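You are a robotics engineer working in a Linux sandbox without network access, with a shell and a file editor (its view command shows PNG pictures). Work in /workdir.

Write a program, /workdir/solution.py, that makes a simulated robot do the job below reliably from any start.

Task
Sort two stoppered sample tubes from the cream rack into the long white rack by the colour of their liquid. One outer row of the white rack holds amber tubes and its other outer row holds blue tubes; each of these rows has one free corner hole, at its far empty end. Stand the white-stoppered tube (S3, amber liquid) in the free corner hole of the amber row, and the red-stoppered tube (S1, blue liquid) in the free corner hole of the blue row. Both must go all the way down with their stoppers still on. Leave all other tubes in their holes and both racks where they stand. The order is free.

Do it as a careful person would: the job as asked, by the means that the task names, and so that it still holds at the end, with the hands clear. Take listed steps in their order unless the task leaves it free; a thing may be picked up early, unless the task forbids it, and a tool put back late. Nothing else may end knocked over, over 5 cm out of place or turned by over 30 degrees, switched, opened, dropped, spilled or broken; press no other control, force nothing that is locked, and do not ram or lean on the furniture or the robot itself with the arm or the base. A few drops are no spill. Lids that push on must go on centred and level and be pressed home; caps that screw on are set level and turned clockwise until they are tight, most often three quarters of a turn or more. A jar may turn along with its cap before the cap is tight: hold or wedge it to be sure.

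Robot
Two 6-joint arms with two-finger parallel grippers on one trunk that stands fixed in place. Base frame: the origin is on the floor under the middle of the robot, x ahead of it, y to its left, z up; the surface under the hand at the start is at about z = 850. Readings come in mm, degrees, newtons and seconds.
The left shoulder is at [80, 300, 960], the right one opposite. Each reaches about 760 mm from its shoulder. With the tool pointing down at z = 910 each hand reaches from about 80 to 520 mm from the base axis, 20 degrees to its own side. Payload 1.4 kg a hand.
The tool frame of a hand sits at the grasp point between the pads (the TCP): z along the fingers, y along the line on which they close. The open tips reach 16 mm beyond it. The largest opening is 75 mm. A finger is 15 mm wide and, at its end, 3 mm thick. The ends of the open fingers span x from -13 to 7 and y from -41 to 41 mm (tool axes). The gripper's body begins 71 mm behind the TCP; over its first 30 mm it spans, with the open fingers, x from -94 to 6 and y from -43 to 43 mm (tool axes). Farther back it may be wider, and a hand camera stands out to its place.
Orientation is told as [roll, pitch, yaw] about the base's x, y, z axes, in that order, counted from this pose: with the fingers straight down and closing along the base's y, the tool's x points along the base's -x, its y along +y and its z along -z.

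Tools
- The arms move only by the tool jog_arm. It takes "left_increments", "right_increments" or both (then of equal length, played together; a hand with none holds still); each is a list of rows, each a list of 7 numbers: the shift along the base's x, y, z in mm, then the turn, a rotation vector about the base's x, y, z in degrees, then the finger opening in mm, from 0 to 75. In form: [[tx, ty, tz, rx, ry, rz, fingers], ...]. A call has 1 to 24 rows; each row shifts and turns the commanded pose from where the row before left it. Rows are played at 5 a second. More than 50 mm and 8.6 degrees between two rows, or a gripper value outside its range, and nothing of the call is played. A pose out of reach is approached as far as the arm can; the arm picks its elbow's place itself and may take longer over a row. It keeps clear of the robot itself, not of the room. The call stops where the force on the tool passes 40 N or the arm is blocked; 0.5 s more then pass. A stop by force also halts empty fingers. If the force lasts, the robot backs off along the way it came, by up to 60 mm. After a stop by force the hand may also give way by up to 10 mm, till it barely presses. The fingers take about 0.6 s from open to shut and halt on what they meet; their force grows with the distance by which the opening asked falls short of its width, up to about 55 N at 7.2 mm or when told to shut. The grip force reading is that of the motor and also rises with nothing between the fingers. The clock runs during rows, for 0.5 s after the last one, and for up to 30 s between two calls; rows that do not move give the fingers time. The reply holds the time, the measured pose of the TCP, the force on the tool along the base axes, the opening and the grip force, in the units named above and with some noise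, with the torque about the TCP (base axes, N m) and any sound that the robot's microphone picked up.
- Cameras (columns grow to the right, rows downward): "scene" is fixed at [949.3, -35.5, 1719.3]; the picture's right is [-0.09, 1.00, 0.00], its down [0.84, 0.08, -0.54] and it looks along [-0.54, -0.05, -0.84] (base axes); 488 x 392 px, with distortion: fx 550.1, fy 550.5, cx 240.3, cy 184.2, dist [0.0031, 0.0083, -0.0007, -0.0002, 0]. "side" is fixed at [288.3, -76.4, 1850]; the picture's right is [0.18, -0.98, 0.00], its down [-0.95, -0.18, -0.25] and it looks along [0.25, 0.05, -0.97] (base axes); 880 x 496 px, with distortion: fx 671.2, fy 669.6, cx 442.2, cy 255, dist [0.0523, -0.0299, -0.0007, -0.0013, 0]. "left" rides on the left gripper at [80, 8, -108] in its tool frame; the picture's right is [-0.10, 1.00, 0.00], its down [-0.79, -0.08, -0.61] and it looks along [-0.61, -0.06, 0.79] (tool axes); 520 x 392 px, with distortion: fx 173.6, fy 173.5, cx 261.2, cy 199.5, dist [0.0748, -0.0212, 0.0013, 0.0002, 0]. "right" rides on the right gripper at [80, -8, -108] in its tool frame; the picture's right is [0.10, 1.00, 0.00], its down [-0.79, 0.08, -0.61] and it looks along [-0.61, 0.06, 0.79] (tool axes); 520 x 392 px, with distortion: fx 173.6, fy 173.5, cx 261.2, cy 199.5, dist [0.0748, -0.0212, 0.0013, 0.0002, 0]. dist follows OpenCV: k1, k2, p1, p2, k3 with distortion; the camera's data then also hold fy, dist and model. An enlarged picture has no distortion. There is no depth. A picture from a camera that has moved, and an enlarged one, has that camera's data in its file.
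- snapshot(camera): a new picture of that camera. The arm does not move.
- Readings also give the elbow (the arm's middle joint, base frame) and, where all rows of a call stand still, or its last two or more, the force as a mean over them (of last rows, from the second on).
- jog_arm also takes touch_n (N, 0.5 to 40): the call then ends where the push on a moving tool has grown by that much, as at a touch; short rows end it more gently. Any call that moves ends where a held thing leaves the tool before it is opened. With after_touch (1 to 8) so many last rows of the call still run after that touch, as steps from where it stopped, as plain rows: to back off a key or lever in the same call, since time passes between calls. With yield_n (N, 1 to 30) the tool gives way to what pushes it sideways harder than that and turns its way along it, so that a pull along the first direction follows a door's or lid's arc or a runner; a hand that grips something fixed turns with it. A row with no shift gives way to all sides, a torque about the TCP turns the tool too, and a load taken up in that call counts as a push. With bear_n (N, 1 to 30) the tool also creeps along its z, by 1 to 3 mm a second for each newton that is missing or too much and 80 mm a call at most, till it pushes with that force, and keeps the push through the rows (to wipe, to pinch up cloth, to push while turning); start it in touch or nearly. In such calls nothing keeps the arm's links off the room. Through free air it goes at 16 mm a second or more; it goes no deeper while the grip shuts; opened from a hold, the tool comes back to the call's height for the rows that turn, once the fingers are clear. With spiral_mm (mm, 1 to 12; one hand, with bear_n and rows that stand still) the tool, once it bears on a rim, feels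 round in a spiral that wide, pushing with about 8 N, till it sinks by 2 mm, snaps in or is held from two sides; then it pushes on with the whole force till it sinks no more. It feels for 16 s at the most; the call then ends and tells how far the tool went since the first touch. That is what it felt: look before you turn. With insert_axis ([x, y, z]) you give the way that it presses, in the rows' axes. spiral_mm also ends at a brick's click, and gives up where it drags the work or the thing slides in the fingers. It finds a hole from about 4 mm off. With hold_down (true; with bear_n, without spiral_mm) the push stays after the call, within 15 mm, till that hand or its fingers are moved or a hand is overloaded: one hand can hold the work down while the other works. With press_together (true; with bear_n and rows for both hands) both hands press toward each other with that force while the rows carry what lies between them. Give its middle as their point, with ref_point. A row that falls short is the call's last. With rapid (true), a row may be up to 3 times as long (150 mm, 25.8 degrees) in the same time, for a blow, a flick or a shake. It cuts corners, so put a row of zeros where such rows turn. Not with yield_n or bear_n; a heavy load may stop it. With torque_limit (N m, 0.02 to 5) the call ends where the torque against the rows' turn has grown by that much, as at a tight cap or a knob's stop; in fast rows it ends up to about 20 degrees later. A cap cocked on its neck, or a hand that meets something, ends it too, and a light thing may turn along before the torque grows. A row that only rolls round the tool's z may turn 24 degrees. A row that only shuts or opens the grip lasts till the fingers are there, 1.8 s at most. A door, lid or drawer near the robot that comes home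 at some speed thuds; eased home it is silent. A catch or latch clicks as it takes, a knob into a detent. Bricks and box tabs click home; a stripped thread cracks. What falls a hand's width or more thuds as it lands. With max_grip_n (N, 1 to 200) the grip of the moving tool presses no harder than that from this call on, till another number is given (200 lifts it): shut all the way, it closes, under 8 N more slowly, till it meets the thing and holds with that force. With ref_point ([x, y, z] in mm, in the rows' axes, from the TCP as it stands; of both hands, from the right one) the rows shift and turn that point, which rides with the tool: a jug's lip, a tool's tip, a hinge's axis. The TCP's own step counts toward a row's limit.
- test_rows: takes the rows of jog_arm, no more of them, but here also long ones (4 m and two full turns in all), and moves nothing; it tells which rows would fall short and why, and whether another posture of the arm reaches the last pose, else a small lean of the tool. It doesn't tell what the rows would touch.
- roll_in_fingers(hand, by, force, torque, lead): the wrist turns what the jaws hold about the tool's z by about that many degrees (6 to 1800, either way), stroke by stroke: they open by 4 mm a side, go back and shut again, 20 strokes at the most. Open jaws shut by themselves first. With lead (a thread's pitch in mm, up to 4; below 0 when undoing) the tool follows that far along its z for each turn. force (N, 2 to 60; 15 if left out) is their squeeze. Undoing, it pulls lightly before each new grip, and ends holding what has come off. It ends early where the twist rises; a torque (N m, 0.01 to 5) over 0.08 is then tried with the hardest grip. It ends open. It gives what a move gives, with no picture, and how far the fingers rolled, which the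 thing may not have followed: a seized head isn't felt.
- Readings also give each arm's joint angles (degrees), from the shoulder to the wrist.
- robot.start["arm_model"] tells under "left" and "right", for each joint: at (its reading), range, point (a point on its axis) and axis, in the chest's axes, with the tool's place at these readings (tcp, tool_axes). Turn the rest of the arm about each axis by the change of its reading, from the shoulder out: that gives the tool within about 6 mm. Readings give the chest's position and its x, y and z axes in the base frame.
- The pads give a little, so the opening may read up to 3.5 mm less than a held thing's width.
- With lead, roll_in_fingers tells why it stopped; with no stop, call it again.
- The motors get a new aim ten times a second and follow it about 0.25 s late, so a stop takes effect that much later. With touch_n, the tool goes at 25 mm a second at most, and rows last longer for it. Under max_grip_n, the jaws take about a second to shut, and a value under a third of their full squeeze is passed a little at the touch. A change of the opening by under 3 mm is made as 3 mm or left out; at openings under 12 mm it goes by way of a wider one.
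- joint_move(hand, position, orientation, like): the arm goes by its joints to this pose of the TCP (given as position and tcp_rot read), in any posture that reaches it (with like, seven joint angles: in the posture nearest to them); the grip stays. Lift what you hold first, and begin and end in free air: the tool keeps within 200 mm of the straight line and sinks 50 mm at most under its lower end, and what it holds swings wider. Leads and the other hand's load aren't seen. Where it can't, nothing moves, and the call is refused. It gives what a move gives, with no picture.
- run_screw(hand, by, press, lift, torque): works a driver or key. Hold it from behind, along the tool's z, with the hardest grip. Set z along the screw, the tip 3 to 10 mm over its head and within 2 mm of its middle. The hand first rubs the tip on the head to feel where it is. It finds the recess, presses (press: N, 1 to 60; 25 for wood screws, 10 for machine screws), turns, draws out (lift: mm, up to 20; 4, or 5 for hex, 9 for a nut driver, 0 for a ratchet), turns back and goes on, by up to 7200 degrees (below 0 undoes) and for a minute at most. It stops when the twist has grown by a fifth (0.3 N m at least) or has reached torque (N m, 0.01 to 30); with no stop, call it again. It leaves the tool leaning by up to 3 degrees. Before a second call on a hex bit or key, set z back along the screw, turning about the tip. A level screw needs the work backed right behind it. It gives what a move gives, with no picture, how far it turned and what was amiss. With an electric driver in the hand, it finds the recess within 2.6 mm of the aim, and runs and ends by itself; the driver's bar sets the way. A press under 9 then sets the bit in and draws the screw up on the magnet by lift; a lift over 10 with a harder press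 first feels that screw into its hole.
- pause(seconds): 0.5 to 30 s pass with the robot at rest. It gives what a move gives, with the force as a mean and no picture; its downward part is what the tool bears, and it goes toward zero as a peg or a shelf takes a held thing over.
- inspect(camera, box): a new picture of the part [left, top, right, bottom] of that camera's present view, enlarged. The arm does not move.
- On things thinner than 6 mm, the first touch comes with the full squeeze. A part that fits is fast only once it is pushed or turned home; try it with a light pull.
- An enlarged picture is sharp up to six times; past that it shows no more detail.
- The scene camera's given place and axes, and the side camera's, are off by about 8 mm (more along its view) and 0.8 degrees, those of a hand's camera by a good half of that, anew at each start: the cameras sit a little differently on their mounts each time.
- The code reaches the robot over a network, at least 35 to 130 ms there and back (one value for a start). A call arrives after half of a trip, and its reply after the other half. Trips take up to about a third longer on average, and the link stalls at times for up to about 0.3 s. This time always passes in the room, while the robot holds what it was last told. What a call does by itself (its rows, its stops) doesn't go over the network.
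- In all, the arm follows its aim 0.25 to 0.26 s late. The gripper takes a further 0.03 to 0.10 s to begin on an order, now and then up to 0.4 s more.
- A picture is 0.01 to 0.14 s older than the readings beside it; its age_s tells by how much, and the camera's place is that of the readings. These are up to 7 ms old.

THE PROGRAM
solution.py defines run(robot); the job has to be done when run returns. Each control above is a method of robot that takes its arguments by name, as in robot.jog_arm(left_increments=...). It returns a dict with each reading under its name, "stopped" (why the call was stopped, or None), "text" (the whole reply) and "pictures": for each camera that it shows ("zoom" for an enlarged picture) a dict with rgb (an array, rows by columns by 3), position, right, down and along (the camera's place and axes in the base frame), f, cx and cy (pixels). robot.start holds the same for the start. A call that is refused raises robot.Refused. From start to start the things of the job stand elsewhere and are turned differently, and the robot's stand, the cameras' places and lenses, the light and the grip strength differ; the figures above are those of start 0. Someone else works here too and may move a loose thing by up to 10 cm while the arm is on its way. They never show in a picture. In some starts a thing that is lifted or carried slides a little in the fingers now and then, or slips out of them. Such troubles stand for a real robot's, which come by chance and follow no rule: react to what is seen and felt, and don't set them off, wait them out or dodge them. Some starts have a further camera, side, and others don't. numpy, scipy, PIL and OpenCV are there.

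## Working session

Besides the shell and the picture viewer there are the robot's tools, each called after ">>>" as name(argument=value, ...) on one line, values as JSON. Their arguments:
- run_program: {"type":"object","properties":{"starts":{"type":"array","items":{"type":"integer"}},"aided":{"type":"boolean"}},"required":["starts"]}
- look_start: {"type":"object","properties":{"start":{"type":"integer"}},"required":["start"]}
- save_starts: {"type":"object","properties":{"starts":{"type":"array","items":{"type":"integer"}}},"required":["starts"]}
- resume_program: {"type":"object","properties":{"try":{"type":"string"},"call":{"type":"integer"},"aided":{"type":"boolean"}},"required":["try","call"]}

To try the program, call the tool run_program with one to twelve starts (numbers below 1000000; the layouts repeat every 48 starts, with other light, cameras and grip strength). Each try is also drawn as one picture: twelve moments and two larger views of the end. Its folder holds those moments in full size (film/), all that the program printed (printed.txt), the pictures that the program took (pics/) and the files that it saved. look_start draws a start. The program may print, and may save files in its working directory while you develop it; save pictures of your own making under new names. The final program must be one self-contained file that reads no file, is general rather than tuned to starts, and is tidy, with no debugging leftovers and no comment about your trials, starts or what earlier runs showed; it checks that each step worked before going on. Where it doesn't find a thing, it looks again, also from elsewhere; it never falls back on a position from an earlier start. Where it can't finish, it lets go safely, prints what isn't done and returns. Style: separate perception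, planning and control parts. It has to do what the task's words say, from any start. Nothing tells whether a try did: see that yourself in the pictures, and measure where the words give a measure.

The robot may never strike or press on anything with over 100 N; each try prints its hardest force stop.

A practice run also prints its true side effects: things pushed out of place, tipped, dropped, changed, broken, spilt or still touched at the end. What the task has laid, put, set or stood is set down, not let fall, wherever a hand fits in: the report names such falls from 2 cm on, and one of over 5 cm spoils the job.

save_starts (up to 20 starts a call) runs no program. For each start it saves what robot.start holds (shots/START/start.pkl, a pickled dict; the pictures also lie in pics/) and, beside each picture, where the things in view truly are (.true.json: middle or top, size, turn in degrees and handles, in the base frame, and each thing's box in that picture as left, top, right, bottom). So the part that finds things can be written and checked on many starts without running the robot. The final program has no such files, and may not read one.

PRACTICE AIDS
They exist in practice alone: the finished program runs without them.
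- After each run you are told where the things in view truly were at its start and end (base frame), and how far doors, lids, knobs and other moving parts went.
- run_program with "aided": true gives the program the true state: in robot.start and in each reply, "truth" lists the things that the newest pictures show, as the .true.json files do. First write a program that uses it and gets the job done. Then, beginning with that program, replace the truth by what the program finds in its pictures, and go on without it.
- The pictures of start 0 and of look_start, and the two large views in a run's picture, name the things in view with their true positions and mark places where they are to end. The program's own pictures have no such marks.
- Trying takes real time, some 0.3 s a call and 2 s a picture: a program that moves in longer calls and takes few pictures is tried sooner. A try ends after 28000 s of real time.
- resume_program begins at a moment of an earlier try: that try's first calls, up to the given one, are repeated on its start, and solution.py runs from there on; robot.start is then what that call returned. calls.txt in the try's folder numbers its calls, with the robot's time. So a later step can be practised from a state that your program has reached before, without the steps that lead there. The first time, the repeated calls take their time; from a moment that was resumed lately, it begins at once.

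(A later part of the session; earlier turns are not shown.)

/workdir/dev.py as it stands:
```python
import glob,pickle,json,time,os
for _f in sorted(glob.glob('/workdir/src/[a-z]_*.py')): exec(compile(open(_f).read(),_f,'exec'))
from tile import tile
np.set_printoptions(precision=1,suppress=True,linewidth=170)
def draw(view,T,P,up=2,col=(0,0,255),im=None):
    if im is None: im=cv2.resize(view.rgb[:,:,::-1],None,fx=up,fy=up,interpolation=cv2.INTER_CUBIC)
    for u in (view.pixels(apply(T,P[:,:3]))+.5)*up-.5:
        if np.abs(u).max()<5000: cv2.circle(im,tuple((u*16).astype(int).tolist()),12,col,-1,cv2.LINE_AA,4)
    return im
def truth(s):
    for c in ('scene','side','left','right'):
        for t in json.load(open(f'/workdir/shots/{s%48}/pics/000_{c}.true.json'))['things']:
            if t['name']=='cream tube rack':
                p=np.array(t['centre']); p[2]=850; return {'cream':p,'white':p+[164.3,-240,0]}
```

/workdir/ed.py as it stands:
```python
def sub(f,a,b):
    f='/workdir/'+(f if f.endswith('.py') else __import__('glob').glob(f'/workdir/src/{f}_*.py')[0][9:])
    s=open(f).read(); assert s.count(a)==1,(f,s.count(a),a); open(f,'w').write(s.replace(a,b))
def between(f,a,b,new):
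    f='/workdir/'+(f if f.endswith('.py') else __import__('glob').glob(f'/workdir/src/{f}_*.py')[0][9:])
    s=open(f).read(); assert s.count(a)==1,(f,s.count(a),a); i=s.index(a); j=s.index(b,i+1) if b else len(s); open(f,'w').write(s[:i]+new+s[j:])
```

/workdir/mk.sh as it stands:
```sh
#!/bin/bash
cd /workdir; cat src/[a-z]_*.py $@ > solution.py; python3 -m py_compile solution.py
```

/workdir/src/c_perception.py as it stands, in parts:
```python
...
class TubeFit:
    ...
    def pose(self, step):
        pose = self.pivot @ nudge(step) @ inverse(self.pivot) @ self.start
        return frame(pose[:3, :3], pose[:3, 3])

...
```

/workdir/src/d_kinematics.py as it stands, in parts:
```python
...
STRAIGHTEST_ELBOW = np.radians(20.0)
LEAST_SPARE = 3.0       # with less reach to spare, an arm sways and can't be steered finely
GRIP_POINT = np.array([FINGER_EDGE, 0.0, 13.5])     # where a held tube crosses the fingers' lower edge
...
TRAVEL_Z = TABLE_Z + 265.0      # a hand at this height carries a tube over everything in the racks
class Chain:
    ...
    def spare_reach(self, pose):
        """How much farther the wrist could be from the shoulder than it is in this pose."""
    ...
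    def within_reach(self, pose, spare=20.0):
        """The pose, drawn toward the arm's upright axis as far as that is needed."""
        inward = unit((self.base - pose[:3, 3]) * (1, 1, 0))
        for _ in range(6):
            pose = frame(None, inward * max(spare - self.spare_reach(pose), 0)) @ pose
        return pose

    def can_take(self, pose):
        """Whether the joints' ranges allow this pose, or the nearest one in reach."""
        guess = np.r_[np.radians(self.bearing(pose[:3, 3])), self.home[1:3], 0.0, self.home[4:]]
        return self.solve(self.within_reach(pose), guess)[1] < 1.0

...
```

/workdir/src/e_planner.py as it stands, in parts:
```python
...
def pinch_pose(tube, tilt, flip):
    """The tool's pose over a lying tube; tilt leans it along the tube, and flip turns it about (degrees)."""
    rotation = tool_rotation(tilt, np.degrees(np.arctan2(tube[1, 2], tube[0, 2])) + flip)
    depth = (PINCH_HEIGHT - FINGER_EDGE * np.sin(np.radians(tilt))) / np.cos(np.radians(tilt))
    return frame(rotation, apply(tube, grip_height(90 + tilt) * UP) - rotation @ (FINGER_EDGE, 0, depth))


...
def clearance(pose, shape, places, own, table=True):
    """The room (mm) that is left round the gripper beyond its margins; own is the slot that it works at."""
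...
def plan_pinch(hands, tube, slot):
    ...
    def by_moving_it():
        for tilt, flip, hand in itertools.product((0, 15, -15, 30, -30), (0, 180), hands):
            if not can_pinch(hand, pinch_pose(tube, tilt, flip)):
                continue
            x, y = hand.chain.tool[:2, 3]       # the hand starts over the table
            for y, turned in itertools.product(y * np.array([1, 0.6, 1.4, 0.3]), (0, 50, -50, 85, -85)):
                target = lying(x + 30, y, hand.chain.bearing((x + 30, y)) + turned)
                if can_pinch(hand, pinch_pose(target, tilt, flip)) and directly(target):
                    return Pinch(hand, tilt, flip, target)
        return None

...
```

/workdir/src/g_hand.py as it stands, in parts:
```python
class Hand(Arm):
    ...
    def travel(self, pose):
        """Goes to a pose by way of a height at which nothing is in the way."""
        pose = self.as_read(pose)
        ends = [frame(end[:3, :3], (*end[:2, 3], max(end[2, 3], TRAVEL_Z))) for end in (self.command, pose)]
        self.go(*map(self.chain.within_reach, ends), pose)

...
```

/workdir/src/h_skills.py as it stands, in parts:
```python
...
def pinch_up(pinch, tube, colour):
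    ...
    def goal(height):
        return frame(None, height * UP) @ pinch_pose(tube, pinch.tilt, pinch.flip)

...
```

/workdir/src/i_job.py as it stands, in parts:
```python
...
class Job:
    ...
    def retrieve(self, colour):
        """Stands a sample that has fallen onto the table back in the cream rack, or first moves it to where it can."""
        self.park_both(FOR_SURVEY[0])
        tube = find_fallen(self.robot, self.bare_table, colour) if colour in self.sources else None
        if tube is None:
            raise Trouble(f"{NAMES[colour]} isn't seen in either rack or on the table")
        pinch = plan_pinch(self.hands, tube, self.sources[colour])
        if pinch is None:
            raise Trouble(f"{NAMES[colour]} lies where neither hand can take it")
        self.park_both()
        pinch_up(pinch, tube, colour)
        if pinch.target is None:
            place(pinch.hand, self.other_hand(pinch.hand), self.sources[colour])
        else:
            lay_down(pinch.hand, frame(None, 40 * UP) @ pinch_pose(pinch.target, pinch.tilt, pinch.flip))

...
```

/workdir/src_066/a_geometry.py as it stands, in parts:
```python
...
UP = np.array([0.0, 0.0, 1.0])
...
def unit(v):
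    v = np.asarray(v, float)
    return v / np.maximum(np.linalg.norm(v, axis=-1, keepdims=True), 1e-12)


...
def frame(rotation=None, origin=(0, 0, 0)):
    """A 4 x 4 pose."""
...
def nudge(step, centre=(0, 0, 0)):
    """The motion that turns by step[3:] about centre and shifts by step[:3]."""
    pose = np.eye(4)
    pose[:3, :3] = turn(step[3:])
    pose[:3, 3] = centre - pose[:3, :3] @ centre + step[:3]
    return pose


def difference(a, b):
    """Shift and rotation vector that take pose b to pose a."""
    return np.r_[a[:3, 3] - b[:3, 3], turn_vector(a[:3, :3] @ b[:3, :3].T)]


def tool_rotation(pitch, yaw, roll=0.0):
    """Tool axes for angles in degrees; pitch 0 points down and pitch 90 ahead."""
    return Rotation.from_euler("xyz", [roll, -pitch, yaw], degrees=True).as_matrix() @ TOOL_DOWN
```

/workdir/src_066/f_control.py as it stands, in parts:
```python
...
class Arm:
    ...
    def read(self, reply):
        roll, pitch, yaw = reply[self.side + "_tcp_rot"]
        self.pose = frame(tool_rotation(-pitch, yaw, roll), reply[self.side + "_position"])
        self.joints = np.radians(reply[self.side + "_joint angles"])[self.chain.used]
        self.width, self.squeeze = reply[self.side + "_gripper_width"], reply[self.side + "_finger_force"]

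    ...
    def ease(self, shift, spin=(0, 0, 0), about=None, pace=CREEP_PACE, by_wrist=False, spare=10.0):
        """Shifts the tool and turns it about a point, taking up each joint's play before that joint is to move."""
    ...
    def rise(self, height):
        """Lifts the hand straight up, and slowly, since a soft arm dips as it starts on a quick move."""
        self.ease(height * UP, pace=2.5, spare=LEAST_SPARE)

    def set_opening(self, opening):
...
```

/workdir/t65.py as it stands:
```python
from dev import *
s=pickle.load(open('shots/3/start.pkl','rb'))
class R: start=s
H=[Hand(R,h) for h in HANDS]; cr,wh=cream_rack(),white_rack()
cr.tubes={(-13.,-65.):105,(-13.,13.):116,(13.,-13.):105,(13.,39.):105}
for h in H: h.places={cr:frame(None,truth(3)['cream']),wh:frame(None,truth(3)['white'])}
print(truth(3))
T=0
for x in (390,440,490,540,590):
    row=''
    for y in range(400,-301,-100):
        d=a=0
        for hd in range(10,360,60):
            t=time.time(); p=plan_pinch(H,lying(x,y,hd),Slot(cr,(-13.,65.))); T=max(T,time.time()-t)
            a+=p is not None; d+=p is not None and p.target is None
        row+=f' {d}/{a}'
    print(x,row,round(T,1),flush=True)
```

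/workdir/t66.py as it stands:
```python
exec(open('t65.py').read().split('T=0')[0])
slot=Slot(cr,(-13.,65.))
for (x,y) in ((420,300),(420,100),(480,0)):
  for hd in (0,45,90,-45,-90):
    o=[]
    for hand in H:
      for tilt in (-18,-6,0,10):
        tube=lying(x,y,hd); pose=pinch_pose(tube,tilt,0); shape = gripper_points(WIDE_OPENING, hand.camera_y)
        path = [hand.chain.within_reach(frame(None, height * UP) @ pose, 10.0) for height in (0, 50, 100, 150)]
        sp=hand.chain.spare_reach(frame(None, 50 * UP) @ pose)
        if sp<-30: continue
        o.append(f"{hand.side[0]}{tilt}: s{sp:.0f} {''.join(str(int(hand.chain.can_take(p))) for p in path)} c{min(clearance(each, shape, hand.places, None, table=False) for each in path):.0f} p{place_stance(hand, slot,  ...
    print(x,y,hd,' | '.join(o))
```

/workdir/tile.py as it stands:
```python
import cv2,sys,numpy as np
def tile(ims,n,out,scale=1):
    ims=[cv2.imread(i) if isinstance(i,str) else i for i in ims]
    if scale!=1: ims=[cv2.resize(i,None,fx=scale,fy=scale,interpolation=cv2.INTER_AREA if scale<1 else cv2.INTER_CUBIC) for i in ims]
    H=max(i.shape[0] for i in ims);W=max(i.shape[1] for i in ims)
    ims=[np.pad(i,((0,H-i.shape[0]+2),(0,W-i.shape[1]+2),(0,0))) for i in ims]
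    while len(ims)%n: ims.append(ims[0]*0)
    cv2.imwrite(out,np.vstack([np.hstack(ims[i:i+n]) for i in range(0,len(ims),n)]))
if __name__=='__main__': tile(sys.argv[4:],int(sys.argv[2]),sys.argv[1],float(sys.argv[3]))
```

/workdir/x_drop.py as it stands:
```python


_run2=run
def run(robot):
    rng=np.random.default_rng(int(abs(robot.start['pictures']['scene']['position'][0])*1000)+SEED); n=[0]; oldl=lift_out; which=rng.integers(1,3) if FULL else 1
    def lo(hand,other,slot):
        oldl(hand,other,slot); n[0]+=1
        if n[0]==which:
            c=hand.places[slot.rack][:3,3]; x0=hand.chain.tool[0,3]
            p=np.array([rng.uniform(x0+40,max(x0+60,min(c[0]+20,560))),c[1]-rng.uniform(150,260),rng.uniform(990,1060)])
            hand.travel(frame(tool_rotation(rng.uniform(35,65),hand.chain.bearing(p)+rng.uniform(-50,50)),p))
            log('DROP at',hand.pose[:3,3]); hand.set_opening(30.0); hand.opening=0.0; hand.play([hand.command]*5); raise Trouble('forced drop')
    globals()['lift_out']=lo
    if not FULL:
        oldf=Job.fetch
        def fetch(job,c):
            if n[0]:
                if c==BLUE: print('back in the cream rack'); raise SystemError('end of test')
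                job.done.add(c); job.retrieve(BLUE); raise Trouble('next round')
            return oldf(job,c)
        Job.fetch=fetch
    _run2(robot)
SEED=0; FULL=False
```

```bash
cd /workdir; cat src/a_geometry.py src/b_models.py; cat dbg.py
```

```text
"""Moves two stoppered tubes from the cream rack to their corner holes in the white rack.

Parts: geometry, object models, perception, planning, control, and the job itself.
Lengths are in mm; angles are in radians unless a name or a comment says degrees.
"""
import contextlib
import itertools
from collections import namedtuple

import cv2
import numpy as np
from scipy import fft, ndimage, optimize
from scipy.spatial.transform import Rotation

# ----------------------------------------------------------------------------- geometry

UP = np.array([0.0, 0.0, 1.0])
TOOL_DOWN = np.diag([-1.0, 1.0, -1.0])


def unit(v):
    v = np.asarray(v, float)
    return v / np.maximum(np.linalg.norm(v, axis=-1, keepdims=True), 1e-12)


def turn(vector):
    """Rotation matrix of a rotation vector."""
    return cv2.Rodrigues(np.asarray(vector, float).reshape(3, 1))[0]


def turn_vector(matrix):
    return Rotation.from_matrix(matrix).as_rotvec()


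def turn_onto(a, b):
    """The smallest rotation that takes direction a to direction b."""
    axis = np.cross(a, b)
    return turn(unit(axis) * np.arctan2(np.linalg.norm(axis), np.dot(a, b)))


def frame(rotation=None, origin=(0, 0, 0)):
    """A 4 x 4 pose."""
    pose = np.eye(4)
    if rotation is not None:
        u, _, vt = np.linalg.svd(rotation)
        pose[:3, :3] = u @ vt
    pose[:3, 3] = origin
    return pose


def inverse(pose):
    return frame(pose[:3, :3].T, -pose[:3, :3].T @ pose[:3, 3])


def apply(pose, points):
    return np.asarray(points, float) @ pose[:3, :3].T + pose[:3, 3]


def nudge(step, centre=(0, 0, 0)):
    """The motion that turns by step[3:] about centre and shifts by step[:3]."""
    pose = np.eye(4)
    pose[:3, :3] = turn(step[3:])
    pose[:3, 3] = centre - pose[:3, :3] @ centre + step[:3]
    return pose


def difference(a, b):
    """Shift and rotation vector that take pose b to pose a."""
    return np.r_[a[:3, 3] - b[:3, 3], turn_vector(a[:3, :3] @ b[:3, :3].T)]


def tool_rotation(pitch, yaw, roll=0.0):
    """Tool axes for angles in degrees; pitch 0 points down and pitch 90 ahead."""
    return Rotation.from_euler("xyz", [roll, -pitch, yaw], degrees=True).as_matrix() @ TOOL_DOWN


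# ----------------------------------------------------------------------------- object models

TABLE_Z = 850.0
TUBE_RADIUS, TUBE_LENGTH = 6.0, 100.0
STOPPER_RADIUS, STOPPER_HEIGHT = 7.0, 11.0
LEDGE = 5.6     # over its round bottom a tube's wall begins with a step, which can catch on a hole's rim
WALL_PLAY, BOTTOM_PLAY = 0.9, 1.45      # how far off a hole's middle the wall, and the bottom, can be in it
TUBE_ENDS = np.outer((-8, 118), UP)      # a little beyond a stoppered tube, in its own frame
FILL_HEIGHT = 80.0      # of the open tubes, which are clear above it
FINGER_EDGE, FINGER_REACH = 7.0, 16.0       # a fingertip's corner, along the tool's x and z
BLUE, AMBER, RED = range(3)
HANDS = ("left", "right")


def line_samples(a, b, spacing=4.0):
    """Points on a straight edge, each followed by the edge's direction."""
    a, b = np.array(a, float), np.array(b, float)
    count = max(2, round(np.linalg.norm(b - a) / spacing))
    points = a + np.outer((np.arange(count) + 0.5) / count, b - a)
    return np.c_[points, np.tile(unit(b - a), (count, 1))]


def ring_samples(x, y, z, radius, count=12):
    """Points on a level circle, each followed by its tangent."""
    angle = (np.arange(count) + 0.5) * 2 * np.pi / count
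    cos, sin, zero = np.cos(angle), np.sin(angle), np.zeros(count)
    return np.c_[x + radius * cos, y + radius * sin, zero + z, -sin, cos, zero]


class Rack:
    """A rack in its own frame: origin on the table under its middle, y along its rows."""

    def __init__(self, name, rows, columns, pitch, hole_radius, plates, shelves, half_width, ends, guide, seat):
        self.name, self.pitch = name, np.array(pitch)
        self.top, self.guide, self.seat = plates[0][1], guide, seat     # where a tube's bottom meets each plate
        grid = np.stack(np.meshgrid(np.arange(rows) - (rows - 1) / 2,
                                    np.arange(columns) - (columns - 1) / 2, indexing="ij"), -1)
        self.holes = grid * self.pitch
        inner, outer, end_width, end_height = ends
        self.size = np.array([end_width, outer, end_height])
        self.boxes, rims, outline = [], [], []
        for low, high in plates:
            rims += [ring_samples(x, y, high, hole_radius) for x, y in self.holes.reshape(-1, 2)]
        for low, high in plates + shelves:
            self.boxes.append(((-half_width, -inner, low), (half_width, inner, high)))
            for x, z in itertools.product((-half_width, half_width), (low, high)):
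                outline.append(line_samples((x, 2 - inner, z), (x, inner - 2, z)))
        for side in (-1, 1):
            near, far = sorted((side * inner, side * outer))
            self.boxes.append(((-end_width, near, 0), (end_width, far, end_height)))
            for y in (near, far):
                outline.append(line_samples((3 - end_width, y, end_height), (end_width - 3, y, end_height)))
                outline += [line_samples((x, y, 4), (x, y, end_height - 3)) for x in (-end_width, end_width)]
            outline.append(line_samples((3 - end_width, side * inner, self.top),
                                        (end_width - 3, side * inner, self.top)))
        self.edges = np.vstack(rims + outline)
        self.is_rim = np.arange(len(self.edges)) < sum(map(len, rims))
        self.corners = np.array(list(itertools.product(*zip(self.size * (-1, -1, 0), self.size))))
        self.blocks = [((0, 0), (end_width, inner), self.top)]      # (middle, half size, top) of its solid parts
        self.blocks += [((0, side * (inner + outer) / 2), (end_width, (outer - inner) / 2), end_height)
                        for side in (-1, 1)]
        self.tubes = {}     # hole: top of the tube that stands in it
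        self.marks = np.zeros((0, 5))   # (x, y, z, colour, weight): where a colour should or shouldn't show

    def hidden(self, points, eye, by_tubes=True):
        """Which points the rack's own parts hide from an eye (all in the rack's frame)."""
        ray = eye - points
        ray[np.abs(ray) < 1e-6] = 1e-6
        hidden = np.zeros(len(points), bool)
        for low, high in self.boxes:
            a, b = (np.add(low, 0.15) - points) / ray, (np.subtract(high, 0.15) - points) / ray
            enter, leave = np.minimum(a, b).max(1), np.maximum(a, b).min(1)
            hidden |= (enter < leave) & (leave > 0)
        for hole, top in self.tubes.items() if by_tubes else []:
            opaque = top if top > self.seat + TUBE_LENGTH else self.seat + FILL_HEIGHT
            hidden |= behind_tube(points, eye, hole, self.seat, opaque, TUBE_RADIUS + 0.4)
        return hidden


def behind_tube(points, eye, axis, low, high, radius):
    """Which points an upright cylinder hides from an eye."""
    ray, offset = eye - points, points[:, :2] - axis
    flat = (ray[:, :2] ** 2).sum(1) + 1e-9
    nearest = -(offset * ray[:, :2]).sum(1) / flat
    depth = radius ** 2 - ((offset + nearest[:, None] * ray[:, :2]) ** 2).sum(1)
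    half = np.sqrt(np.maximum(depth, 0) / flat)
    a, b = (np.array([[low], [high]]) - points[:, 2]) / (ray[:, 2] + 1e-9)
    enter = np.maximum(np.maximum(nearest - half, np.minimum(a, b)), 0)
    return (depth > 0) & (enter < np.minimum(nearest + half, np.maximum(a, b)))


def cream_rack():
    return Rack("cream", 2, 6, (26.0, 26.0), 6.8, plates=[(57.0, 60.0), (22.0, 25.0)], shelves=[(1.4, 4.4)],
                half_width=32.0, ends=(80.5, 84.0, 32.4, 61.7), guide=25.0, seat=5.0)


def white_rack(mirrored=False):
    """The white rack, amber tubes in its +x row; mirrored tells at which end they stand."""
    rack = Rack("white", 4, 15, (21.5, 15.13), 6.7, plates=[(91.5, 103.0), (57.5, 69.1)],
                shelves=[(26.6, 36.2), (3.0, 15.2)], half_width=41.8, ends=(117.7, 124.7, 42.0, 115.0),
                guide=69.1, seat=37.0)
    rack.blocks += [((0, side * 134), (24, 10), 111.0) for side in (-1, 1)]     # a handle, at either end
    marks, rack.goals = [], {}
    for colour, row, count in ((AMBER, rack.holes[-1, ::-1], 8), (BLUE, rack.holes[0], 7)):
        row = row * (1, -1 if mirrored else 1)
        rack.goals[colour] = tuple(row[-1])
        rack.tubes.update({(x, y): rack.seat + TUBE_LENGTH for x, y in row[:count]})
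        for index, (x, y) in enumerate(row[:-1]):
            marks += [(x, y, z, colour, 1 if index < count else -1) for z in (45, 74, 81, 105, 109)]
    rack.marks = np.array(marks, float)
    return rack


def lying(x, y, heading):
    """The pose of a tube that lies on the table with its middle there, its stopper toward a heading (degrees)."""
    rotation = turn(np.radians(heading) * UP) @ turn((0, np.pi / 2, 0))
    return frame(rotation, (x, y, TABLE_Z + TUBE_RADIUS) - rotation @ TUBE_ENDS.mean(0))


def tube_edges(eye):
    """The edges that a stoppered tube shows to an eye, in its own frame: z along it from its bottom."""
    front = unit(eye * (1, 1, 0))
    side = np.cross(UP, front)
    edges = []
    for radius, low, high, spacing in ((5.2, 8, 51, 2.5), (6.0, 6, 71, 5.0), (5.05, 95.5, 98.5, 1.0),
                                       (STOPPER_RADIUS, 101, 110, 1.5)):
        edges += [line_samples(x * side + low * UP, x * side + high * UP, spacing) for x in (-radius, radius)]
    for radius, z in ((5.2, 9.5), (5.2, 52.5), (6.05, 72.0), (6.05, 86.0), (4.1, 92.3), (6.7, 100.3), (6.5, 111.0)):
        ring = ring_samples(0, 0, z, radius, 28)
        far_side = (z > 110 and eye[2] > z) or (90 < z < 95 and eye[2] < z)
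        edges.append(ring[ring[:, :3] @ front * (-1 if far_side else 1) > 0.6 * radius])
    down = np.cross(side, unit(eye - TUBE_RADIUS * UP))
    angle = np.linspace(-1.2, 1.2, 13)[:, None]
    for radius in (TUBE_RADIUS, 5.15):
        edges.append(np.c_[TUBE_RADIUS * UP + radius * (np.cos(angle) * down + np.sin(angle) * side),
                           np.cos(angle) * side - np.sin(angle) * down])
    return np.vstack(edges)


def liquid_marks(eye):
    """Points (x, y, z, weight) where the liquid's colour should, or shouldn't, show to an eye."""
    front = unit(eye * (1, 1, 0))
    side = np.cross(UP, front)
    marks = [(*(x * side + z * UP), weight) for z in range(18, 48, 3)
             for x, weight in ((-7, -1), (-4, 1), (0, 1), (4, 1), (7, -1))]
    marks += [(*(5 * front + x * side + z * UP), weight) for x in (-2, 0, 2)
              for z, weight in ((6, -1), (8, -1), (16, 1), (48, 1), (50, 1), (62, -1))]
    return np.array(marks)


def finger_size(z):
    """A finger's thickness, and the x of its back, at a place along the tool's z."""
    return np.interp(-z, (-16, 8, 45, 71), (3, 8, 27, 30)), 0.93 * z - 21


def behind_fingers(points, eye, opening):
    """Which points the fingers hide from an eye (all in the tool's frame)."""
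    x, y, z = np.moveaxis(points[:, None] + np.arange(1.0, 50.0)[:, None] * unit(eye - points)[:, None], -1, 0)
    thickness, back = finger_size(z)
    depth = np.abs(y) - opening / 2
    return ((z < FINGER_REACH) & (x > back) & (x < FINGER_EDGE) & (depth > 0.5) & (depth < thickness)).any(1)


def gripper_points(opening, camera_y):
    """Points (tool frame) on those sides of the gripper that come near things, each with a margin to keep."""
    points = []
    for z, side in itertools.product(np.arange(FINGER_REACH, -72, -4), (-1, 1)):
        thickness, back = finger_size(z)
        points += [(FINGER_EDGE, side * (opening / 2 + y), z, 0) for y in np.linspace(0, thickness, 5)]
        points += [(x, side * (opening / 2 + thickness), z, 0) for x in np.arange(0, back, -6)[:6]]
    points += [(x, y, z, 2) for x, y in [(7, y) for y in range(-45, 46, 6)] + [(-10, -45), (-10, 45)]
               for z in range(-71, -102, -6)]
    points += [(x, y, -71, 2) for x in range(-94, 0, 20) for y in range(-44, 45, 22)]
    points += [(x, camera_y * x / 85, -120, 9) for x in range(0, 80, 6)]
    points += [(x, camera_y + y, z, 5) for x, y, z in itertools.product((72, 86, 100), (-11, 0, 11), (-107, -120, -133))]
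    return np.array(points, float)


# ---- development logging
import pickle,time,traceback,functools
np.set_printoptions(precision=1,suppress=True,linewidth=200)
LOG=open('log.txt','w'); T0=time.time(); DATA=[]; CALLS=[0]; LAST={}
import re
def log(*a): print(f'[{CALLS[0]}]',re.sub(r' +',' ',' '.join(map(str,a))).replace('[ ','[').replace(' ]',']'),file=LOG,flush=True)
def wrap(owner,name,after):
    old=getattr(owner,name) if isinstance(owner,type) else globals()[name]
    @functools.wraps(old)
    def new(*a,**k):
        r=old(*a,**k); after(r,*a,**k); return r
    setattr(owner,name,new) if isinstance(owner,type) else globals().__setitem__(name,new)
def announce(name):
    old=globals()[name]
    def new(*a,**k):
        log('>>',name); CUR['slot']=next((x for x in a if isinstance(x,Slot)),CUR['slot']); r=old(*a,**k); log('<<',name,r); return r
    globals()[name]=new
CUR={'slot':None}; BAD=[]
for n in ('pick','lift_out','align','place','swing','lay_down','pinch_up'): announce(n)
for n in ('hover','descend','draw_out','let_go'): wrap(Pilot,n,lambda r,*a,n=n,**k:log('<<',n,r))
wrap(None,'fit_rack',lambda r,*a,**k:LAST.setdefault('s',[]).append(round(float(r[1]),2)))
wrap(None,'follow_rack',lambda r,*a,**k:LAST.setdefault('f',[]).append(int(100*r[1])))
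def state(h):
    s=CUR['slot']; o=''
    if s:
        if h.held is None:
            T=h.tool(); e=apply(T,GRIP_POINT)-slot_point(h.places,s,s.rack.seat); o=f'grip pt {turn(-np.radians(h.chain.bearing(T[:3,3]))*UP)@e} pitch {np.degrees(np.arccos(-T[2,2])):.1f}'
        else:
            T=inverse(h.places[s.rack])@h.tool()@h.held; o=f'tip {T[:3,3]-np.r_[s.hole,s.rack.top]} lean {np.degrees(T[:2,2])}'
    return o+f' lead {difference(h.command,h.pose)[:3]} w {h.width} spare {h.chain.spare_reach(h.command):.0f}'
wrap(Hand,'locate',lambda r,h,rack,wide=False,least=0,within=0:(LAST.pop('s',None) if LAST.get('post') else log(h.side[0],rack.name,LAST.pop('s',None),state(h),(f'place {h.places[rack][:3,3]} tilt {np.degrees(turn_vector(h.tilt))}' if wide else ''))))
_fa=Pilot.step
def _step(p,rise,aim=(0,0),gain=1.0,pace=CREEP_PACE):
    h,slot=p.hand,p.slot; p0=h.pose[2,3]; LAST.pop('f',None); _fa(p,rise,aim,gain,pace)
    _,o,l=p.misalignment(); T=h.tube_in(slot.rack)
    log('M' if slot.rack.name=='white' else 'C',f'{rise:.1f}','g' if gain else '-',f'dz {h.pose[2,3]-p0:.1f} z {T[2,3]-slot.rack.top:.1f}','off',o,'g',apply(T,72*UP)[:2]-slot.hole,'tip',T[:2,3]-slot.hole,'aim',np.array(aim),'in',inverse(h.held)[:3,3],f'sp {h.chain.spare_reach(h.pose):.0f} sq {h.squeeze}'+(f' low {p.lowest()-slot.rack.seat:.0f}' if p.watcher else ''),LAST.get('tf'),np.array(LAST.pop('f',[])))
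Pilot.step=_step
wrap(TubeFit,'best',lambda r,f:LAST.update(tf=np.array(r[1])*100//1))
wrap(TubeFit,'best',lambda r,f:log('  tube',100*np.array(r[1])//1,round(r[2],2),'moved tip',apply(inverse(f.pivot)@r[0],0*UP)-apply(inverse(f.pivot)@f.start,0*UP),'top',apply(inverse(f.pivot)@r[0],100*UP)-apply(inverse(f.pivot)@f.start,100*UP)))
wrap(Hand,'calibrate',lambda r,h:log('mount',h.side,h.calibrated,h.mount[:3,3]))
wrap(Arm,'grip',lambda r,h:log('GRIP',h.width,h.squeeze))
wrap(None,'find_rack',lambda r,robot,cams,models:log('search',cams,models[0].name,None if r is None else r[:3,3]))
wrap(None,'best_model',lambda r,*a:log('models',LAST.pop('s',None)))
wrap(None,'read_rack',lambda r,*a:log('contents',np.array(r[0]).tolist(),{k:np.array(v).tolist() for k,v in r[1].items()}))
wrap(None,'find_standing',lambda r,s,rack,hole,*a:log('standing',None if r is None else (r[:3,3]-np.r_[hole,rack.seat],np.degrees(r[:2,2]))))
_he=hole_evidence; EV=[]
def hole_evidence(*a):
    r=_he(*a); EV.append(r)
    if len(EV)==12: log('glass',[round(float(e[0]),2) for e in EV]); EV.clear()
    return r
wrap(None,'plan_transfer',lambda r,h,*a:log('plan',h.side,f'{r.cost:.0f}',r.stance[1:],r.pivots))
wrap(None,'plan_placing',lambda r,h,s:log('placing',h.side,f'{r.cost:.0f} p{r.pitch:.0f} a{r.aside} now {pitch_of(h.held):.0f} spare',round(h.chain.spare_reach(h.unlevelled(carry_pose(h.chain,slot_point(h.places,s,109),swung(h.held,r.pitch),r.aside)))),'rel',round(release_height(h,s,carry_pose(h.chain,slot_point(h.places,s,109),swung(h.held,r.pitch),r.aside),swung(h.held,r.pitch),3))))
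wrap(Hand,'measure_tube',lambda r,h,afresh=False:log('held',f'{pitch_of(h.held):.1f}',inverse(h.held)[:3,3],'z',round(h.pose[2,3]),h.width,h.squeeze))
def _ly(t): return f'{apply(t,55*UP)} hd {np.degrees(np.arctan2(t[1,2],t[0,2])):.0f} el {np.degrees(t[2,2]):.1f}'
wrap(None,'fit_lying',lambda r,s,c,t,d:log('lying',_ly(r[0]),f'score {r[1]:.2f} doubt {d[1]:.1f}',apply(inverse(t),apply(r[0],55*UP))-55*UP))
wrap(None,'plan_pinch',lambda r,*a:log('pinch',r and (r.hand.side,r.tilt,r.flip,None if r.target is None else _ly(r.target))))
wrap(Trouble,'__init__',lambda r,s,*a:log('TROUBLE',*a,LAST.pop('s',None)))
_tr=Hand.triangulate
def _tri(h,w,doubt=1.2):
    a=h.tube_in(w.slot.rack); LAST['post']=1
    try: r=_tr(h,w,doubt)
    finally: LAST['post']=0
    b=h.tube_in(w.slot.rack); log('  tri',r,'pad moved',apply(b,80*UP)-apply(a,80*UP),'lean',np.degrees(b[:2,2]-a[:2,2]),f'pitch {pitch_of(h.held):.1f}',(state(h) if doubt>2 else '')); return r
Hand.triangulate=_tri
class Proxy:
    def __init__(s,robot): s._r=robot; s.start=robot.start; s.Refused=robot.Refused
    def __getattr__(s,n):
        def call(**k):
            if len(BAD)>3 or CALLS[0]>1100: raise SystemError('blow-up?')
            CALLS[0]+=1; t=time.time(); r=getattr(s._r,n)(**k)
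            LAST.update({h:r.get(h+'_wrist_force') for h in ('left','right')}); LAST['truth']=r.get('truth')
            if n=='jog_arm' and time.time()-t>20+4*len(k.get('left_increments') or k.get('right_increments'))*.2: log('SLOW',time.time()-t); BAD.append(1)
            if r.get('stopped'): log('STOPPED',r['stopped'])
            for line in r['text'].splitlines():
                if any(w in line for w in ('sound','thud','click','heard','short')): log('TEXT',line[:200])
            return r
        return call
_run=run
def run(robot):
    try: _run(Proxy(robot))
    except Exception: log(traceback.format_exc()[-700:]); print(traceback.format_exc()[-120:])
    log('real',round(time.time()-T0))
```

```bash
cd /workdir; cat > t67.py <<'E'
exec(open('t65.py').read().split('T=0')[0])
np.set_printoptions(precision=1,suppress=True,linewidth=200)
h=H[0]; c=h.chain
print(np.degrees(c.limits), np.degrees(c.home), c.base, c.points[1])
# the least outward pitch that is allowed, by radius and height
for z in (862,900,940,980,1020,1060,1115):
    row=''
    for r in (300,340,380,420,460,500,540):
        ok=[p for p in range(-40,60,2) if c.spare_reach(frame(tool_rotation(p,0),c.base+(r,0,z)))>10 and c.can_take(frame(tool_rotation(p,0),c.base+(r,0,z)))]
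        row+=f'  {r}:{min(ok) if ok else None}'
    print(z,row)
E
python3 t67.py; python3 t66.py
```

```text
{'cream': array([546., 190., 850.]), 'white': array([710.3, -50. , 850. ])}
[[-148.  173.]
 [ -88.  118.]
 [   2.  175.]
 [ -88.   88.]
 [   2.  178.]
 [-118.  118.]] [-0.3 26.6 93.3 59.8 90.3 -0.2] [ 60. 300.   0.] [ 80.  300.1 960. ]
862   300:-28  340:-22  380:-16  420:-10  460:2  500:12  540:20
900   300:-22  340:-16  380:-10  420:-6  460:4  500:14  540:24
940   300:-16  340:-10  380:-4  420:0  460:10  500:18  540:26
980   300:-8  340:-4  380:2  420:6  460:14  500:24  540:32
1020   300:2  340:4  380:8  420:12  460:20  500:28  540:36
1060   300:10  340:12  380:16  420:18  460:26  500:34  540:42
1115   300:22  340:24  380:26  420:30  460:36  500:44  540:50
{'cream': array([546., 190., 850.]), 'white': array([710.3, -50. , 850. ])}
420 300 0 l-18: s-4 0000 c-12 p6 | l-6: s34 1100 c9 p23 | l0: s55 1110 c17 p56 | l10: s93 1111 c28 pinf
420 300 45 l-18: s25 1000 c20 p6 | l-6: s55 1100 c20 p23 | l0: s72 1110 c20 p56 | l10: s100 1111 c20 pinf
420 300 90 l-18: s104 1110 c51 p6 | l-6: s111 1110 c45 p23 | l0: s113 1110 c41 p56 | l10: s116 1110 c38 pinf
420 300 -45 l-18: s25 1000 c-12 p6 | l-6: s55 1100 c4 p23 | l0: s72 1110 c12 p56 | l10: s100 1111 c20 pinf
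420 300 -90 l-18: s104 1110 c37 p6 | l-6: s111 1110 c38 p23 | l0: s113 1110 c38 p56 | l10: s116 1110 c38 pinf
420 100 0 l-6: s-4 1000 c-11 p23 | l0: s15 1100 c-6 p56 | l10: s50 1110 c-7 pinf
420 100 45 l-18: s26 1000 c-12 p6 | l-6: s43 1100 c5 p23 | l0: s51 1100 c4 p56 | l10: s64 1110 c5 pinf
420 100 90 l-18: s127 1111 c37 p6 | l-6: s110 1111 c38 p23 | l0: s100 1110 c38 p56 | l10: s83 1110 c38 pinf
420 100 -45 l-6: s-11 1000 c11 p23 | l0: s10 1100 c12 p56 | l10: s48 1110 c20 pinf
420 100 -90 l-18: s2 1000 c38 p6 | l-6: s26 1100 c38 p23 | l0: s38 1100 c38 p56 | l10: s59 1110 c38 pinf | r-18: s58 0000 c38 p89 | r-6: s23 0000 c38 p28 | r0: s5 0000 c38 p60 | r10: s-25 0000 c51 pinf
480 0 0 
480 0 45 l10: s-28 1100 c11 pinf
480 0 90 l-18: s52 1111 c-12 p6 | l-6: s27 0010 c-5 p23 | l0: s14 0000 c-6 p56 | l10: s-9 0000 c6 pinf
480 0 -45 r10: s-28 1100 c83 pinf
480 0 -90 r-18: s52 1111 c98 p89 | r-6: s27 0010 c70 p28 | r0: s14 0000 c57 p60 | r10: s-9 0000 c43 pinf
```

```bash
cd /workdir; cat > /tmp/e.py <<'E'
from ed import *
sub('d','''    def can_take(self, pose):''','''    def raised(self, pose, height):
        """The pose so much higher. The wrist can't point down from high up, so such a pose is also leaned outward."""
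        lean = LEAN_PER_HEIGHT * height * (pose[2, 2] < -0.88)
        outward = unit((pose[:3, 3] - self.base) * (1, 1, 0))
        return nudge(np.r_[height * UP, lean * np.cross(outward, UP)], pose[:3, 3]) @ pose

    def can_take(self, pose):''')
sub('d','''LEAST_SPARE = 3.0 ''','''LEAN_PER_HEIGHT = np.radians(0.17)
LEAST_SPARE = 3.0 ''')
sub('e','''    path = [hand.chain.within_reach(frame(None, height * UP) @ pose, 10.0) for height in (0, 50, 100, 150)]
    return (hand.chain.spare_reach(frame(None, 50 * UP) @ pose) > 10 and all(map(hand.chain.can_take, path))
            and min(clearance(each, shape, hand.places, None, table=False) for each in path) > 3.0)''',
'''    path = [hand.chain.raised(pose, height) for height in (0, 50, 100, 150)]
    return (min(map(hand.chain.spare_reach, path)) > 10 and all(map(hand.chain.can_take, path))
            and min(clearance(each, shape, hand.places, None, table=False) for each in path) > 3.0)''')
sub('e','(0, 15, -15, 30, -30)','(0, 13, -13, 26, -26)')
sub('f','''        """Lifts the hand straight up, and slowly, since a soft arm dips as it starts on a quick move."""
        self.ease(height * UP, pace=2.5, spare=LEAST_SPARE)''','''        """Lifts the hand straight up, and slowly, since a soft arm dips as it starts on a quick move."""
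        step = difference(self.chain.raised(self.pose, height), self.pose)
        self.ease(step[:3], step[3:], pace=2.5, spare=LEAST_SPARE)''')
sub('g','''        ends = [frame(end[:3, :3], (*end[:2, 3], max(end[2, 3], TRAVEL_Z))) for end in (self.command, pose)]''',
'''        ends = [self.chain.raised(end, max(TRAVEL_Z - end[2, 3], 0)) for end in (self.command, pose)]''')
sub('h','''        return frame(None, height * UP) @ pinch_pose(tube, pinch.tilt, pinch.flip)''','''        return hand.chain.raised(pinch_pose(tube, pinch.tilt, pinch.flip), height)''')
sub('i','''frame(None, 40 * UP) @ pinch_pose(pinch.target, pinch.tilt, pinch.flip))''','''pinch.hand.chain.raised(pinch_pose(pinch.target, pinch.tilt, pinch.flip), 30.0))''')
E
python3 /tmp/e.py 2>&1 || PYTHONPATH=. python3 /tmp/e.py; ./mk.sh; cat dev.py | head -20; timeout 550 python3 t65.py
```

```text
import glob,pickle,json,time,os
for _f in sorted(glob.glob('/workdir/src/[a-z]_*.py')): exec(compile(open(_f).read(),_f,'exec'))
from tile import tile
np.set_printoptions(precision=1,suppress=True,linewidth=170)
def draw(view,T,P,up=2,col=(0,0,255),im=None):
    if im is None: im=cv2.resize(view.rgb[:,:,::-1],None,fx=up,fy=up,interpolation=cv2.INTER_CUBIC)
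    for u in (view.pixels(apply(T,P[:,:3]))+.5)*up-.5:
        if np.abs(u).max()<5000: cv2.circle(im,tuple((u*16).astype(int).tolist()),12,col,-1,cv2.LINE_AA,4)
    return im
def truth(s):
    for c in ('scene','side','left','right'):
        for t in json.load(open(f'/workdir/shots/{s%48}/pics/000_{c}.true.json'))['things']:
            if t['name']=='cream tube rack':
                p=np.array(t['centre']); p[2]=850; return {'cream':p,'white':p+[164.3,-240,0]}
{'cream': array([546., 190., 850.]), 'white': array([710.3, -50. , 850. ])}
390  5/6 5/6 4/6 4/6 5/6 4/6 5/6 5/6 0.2
440  5/6 3/6 1/6 2/6 3/6 4/6 5/6 5/6 0.2
490  4/6 2/4 0/0 1/2 0/6 2/6 4/6 4/6 0.2
540  2/6 0/1 0/0 0/0 0/2 1/6 2/6 1/6 0.2
590  2/6 0/0 0/0 0/0 0/0 0/1 2/6 1/6 0.2
```

```bash
cd /workdir; ./mk.sh dbg.py x_drop.py
```

```text
(no output)
```

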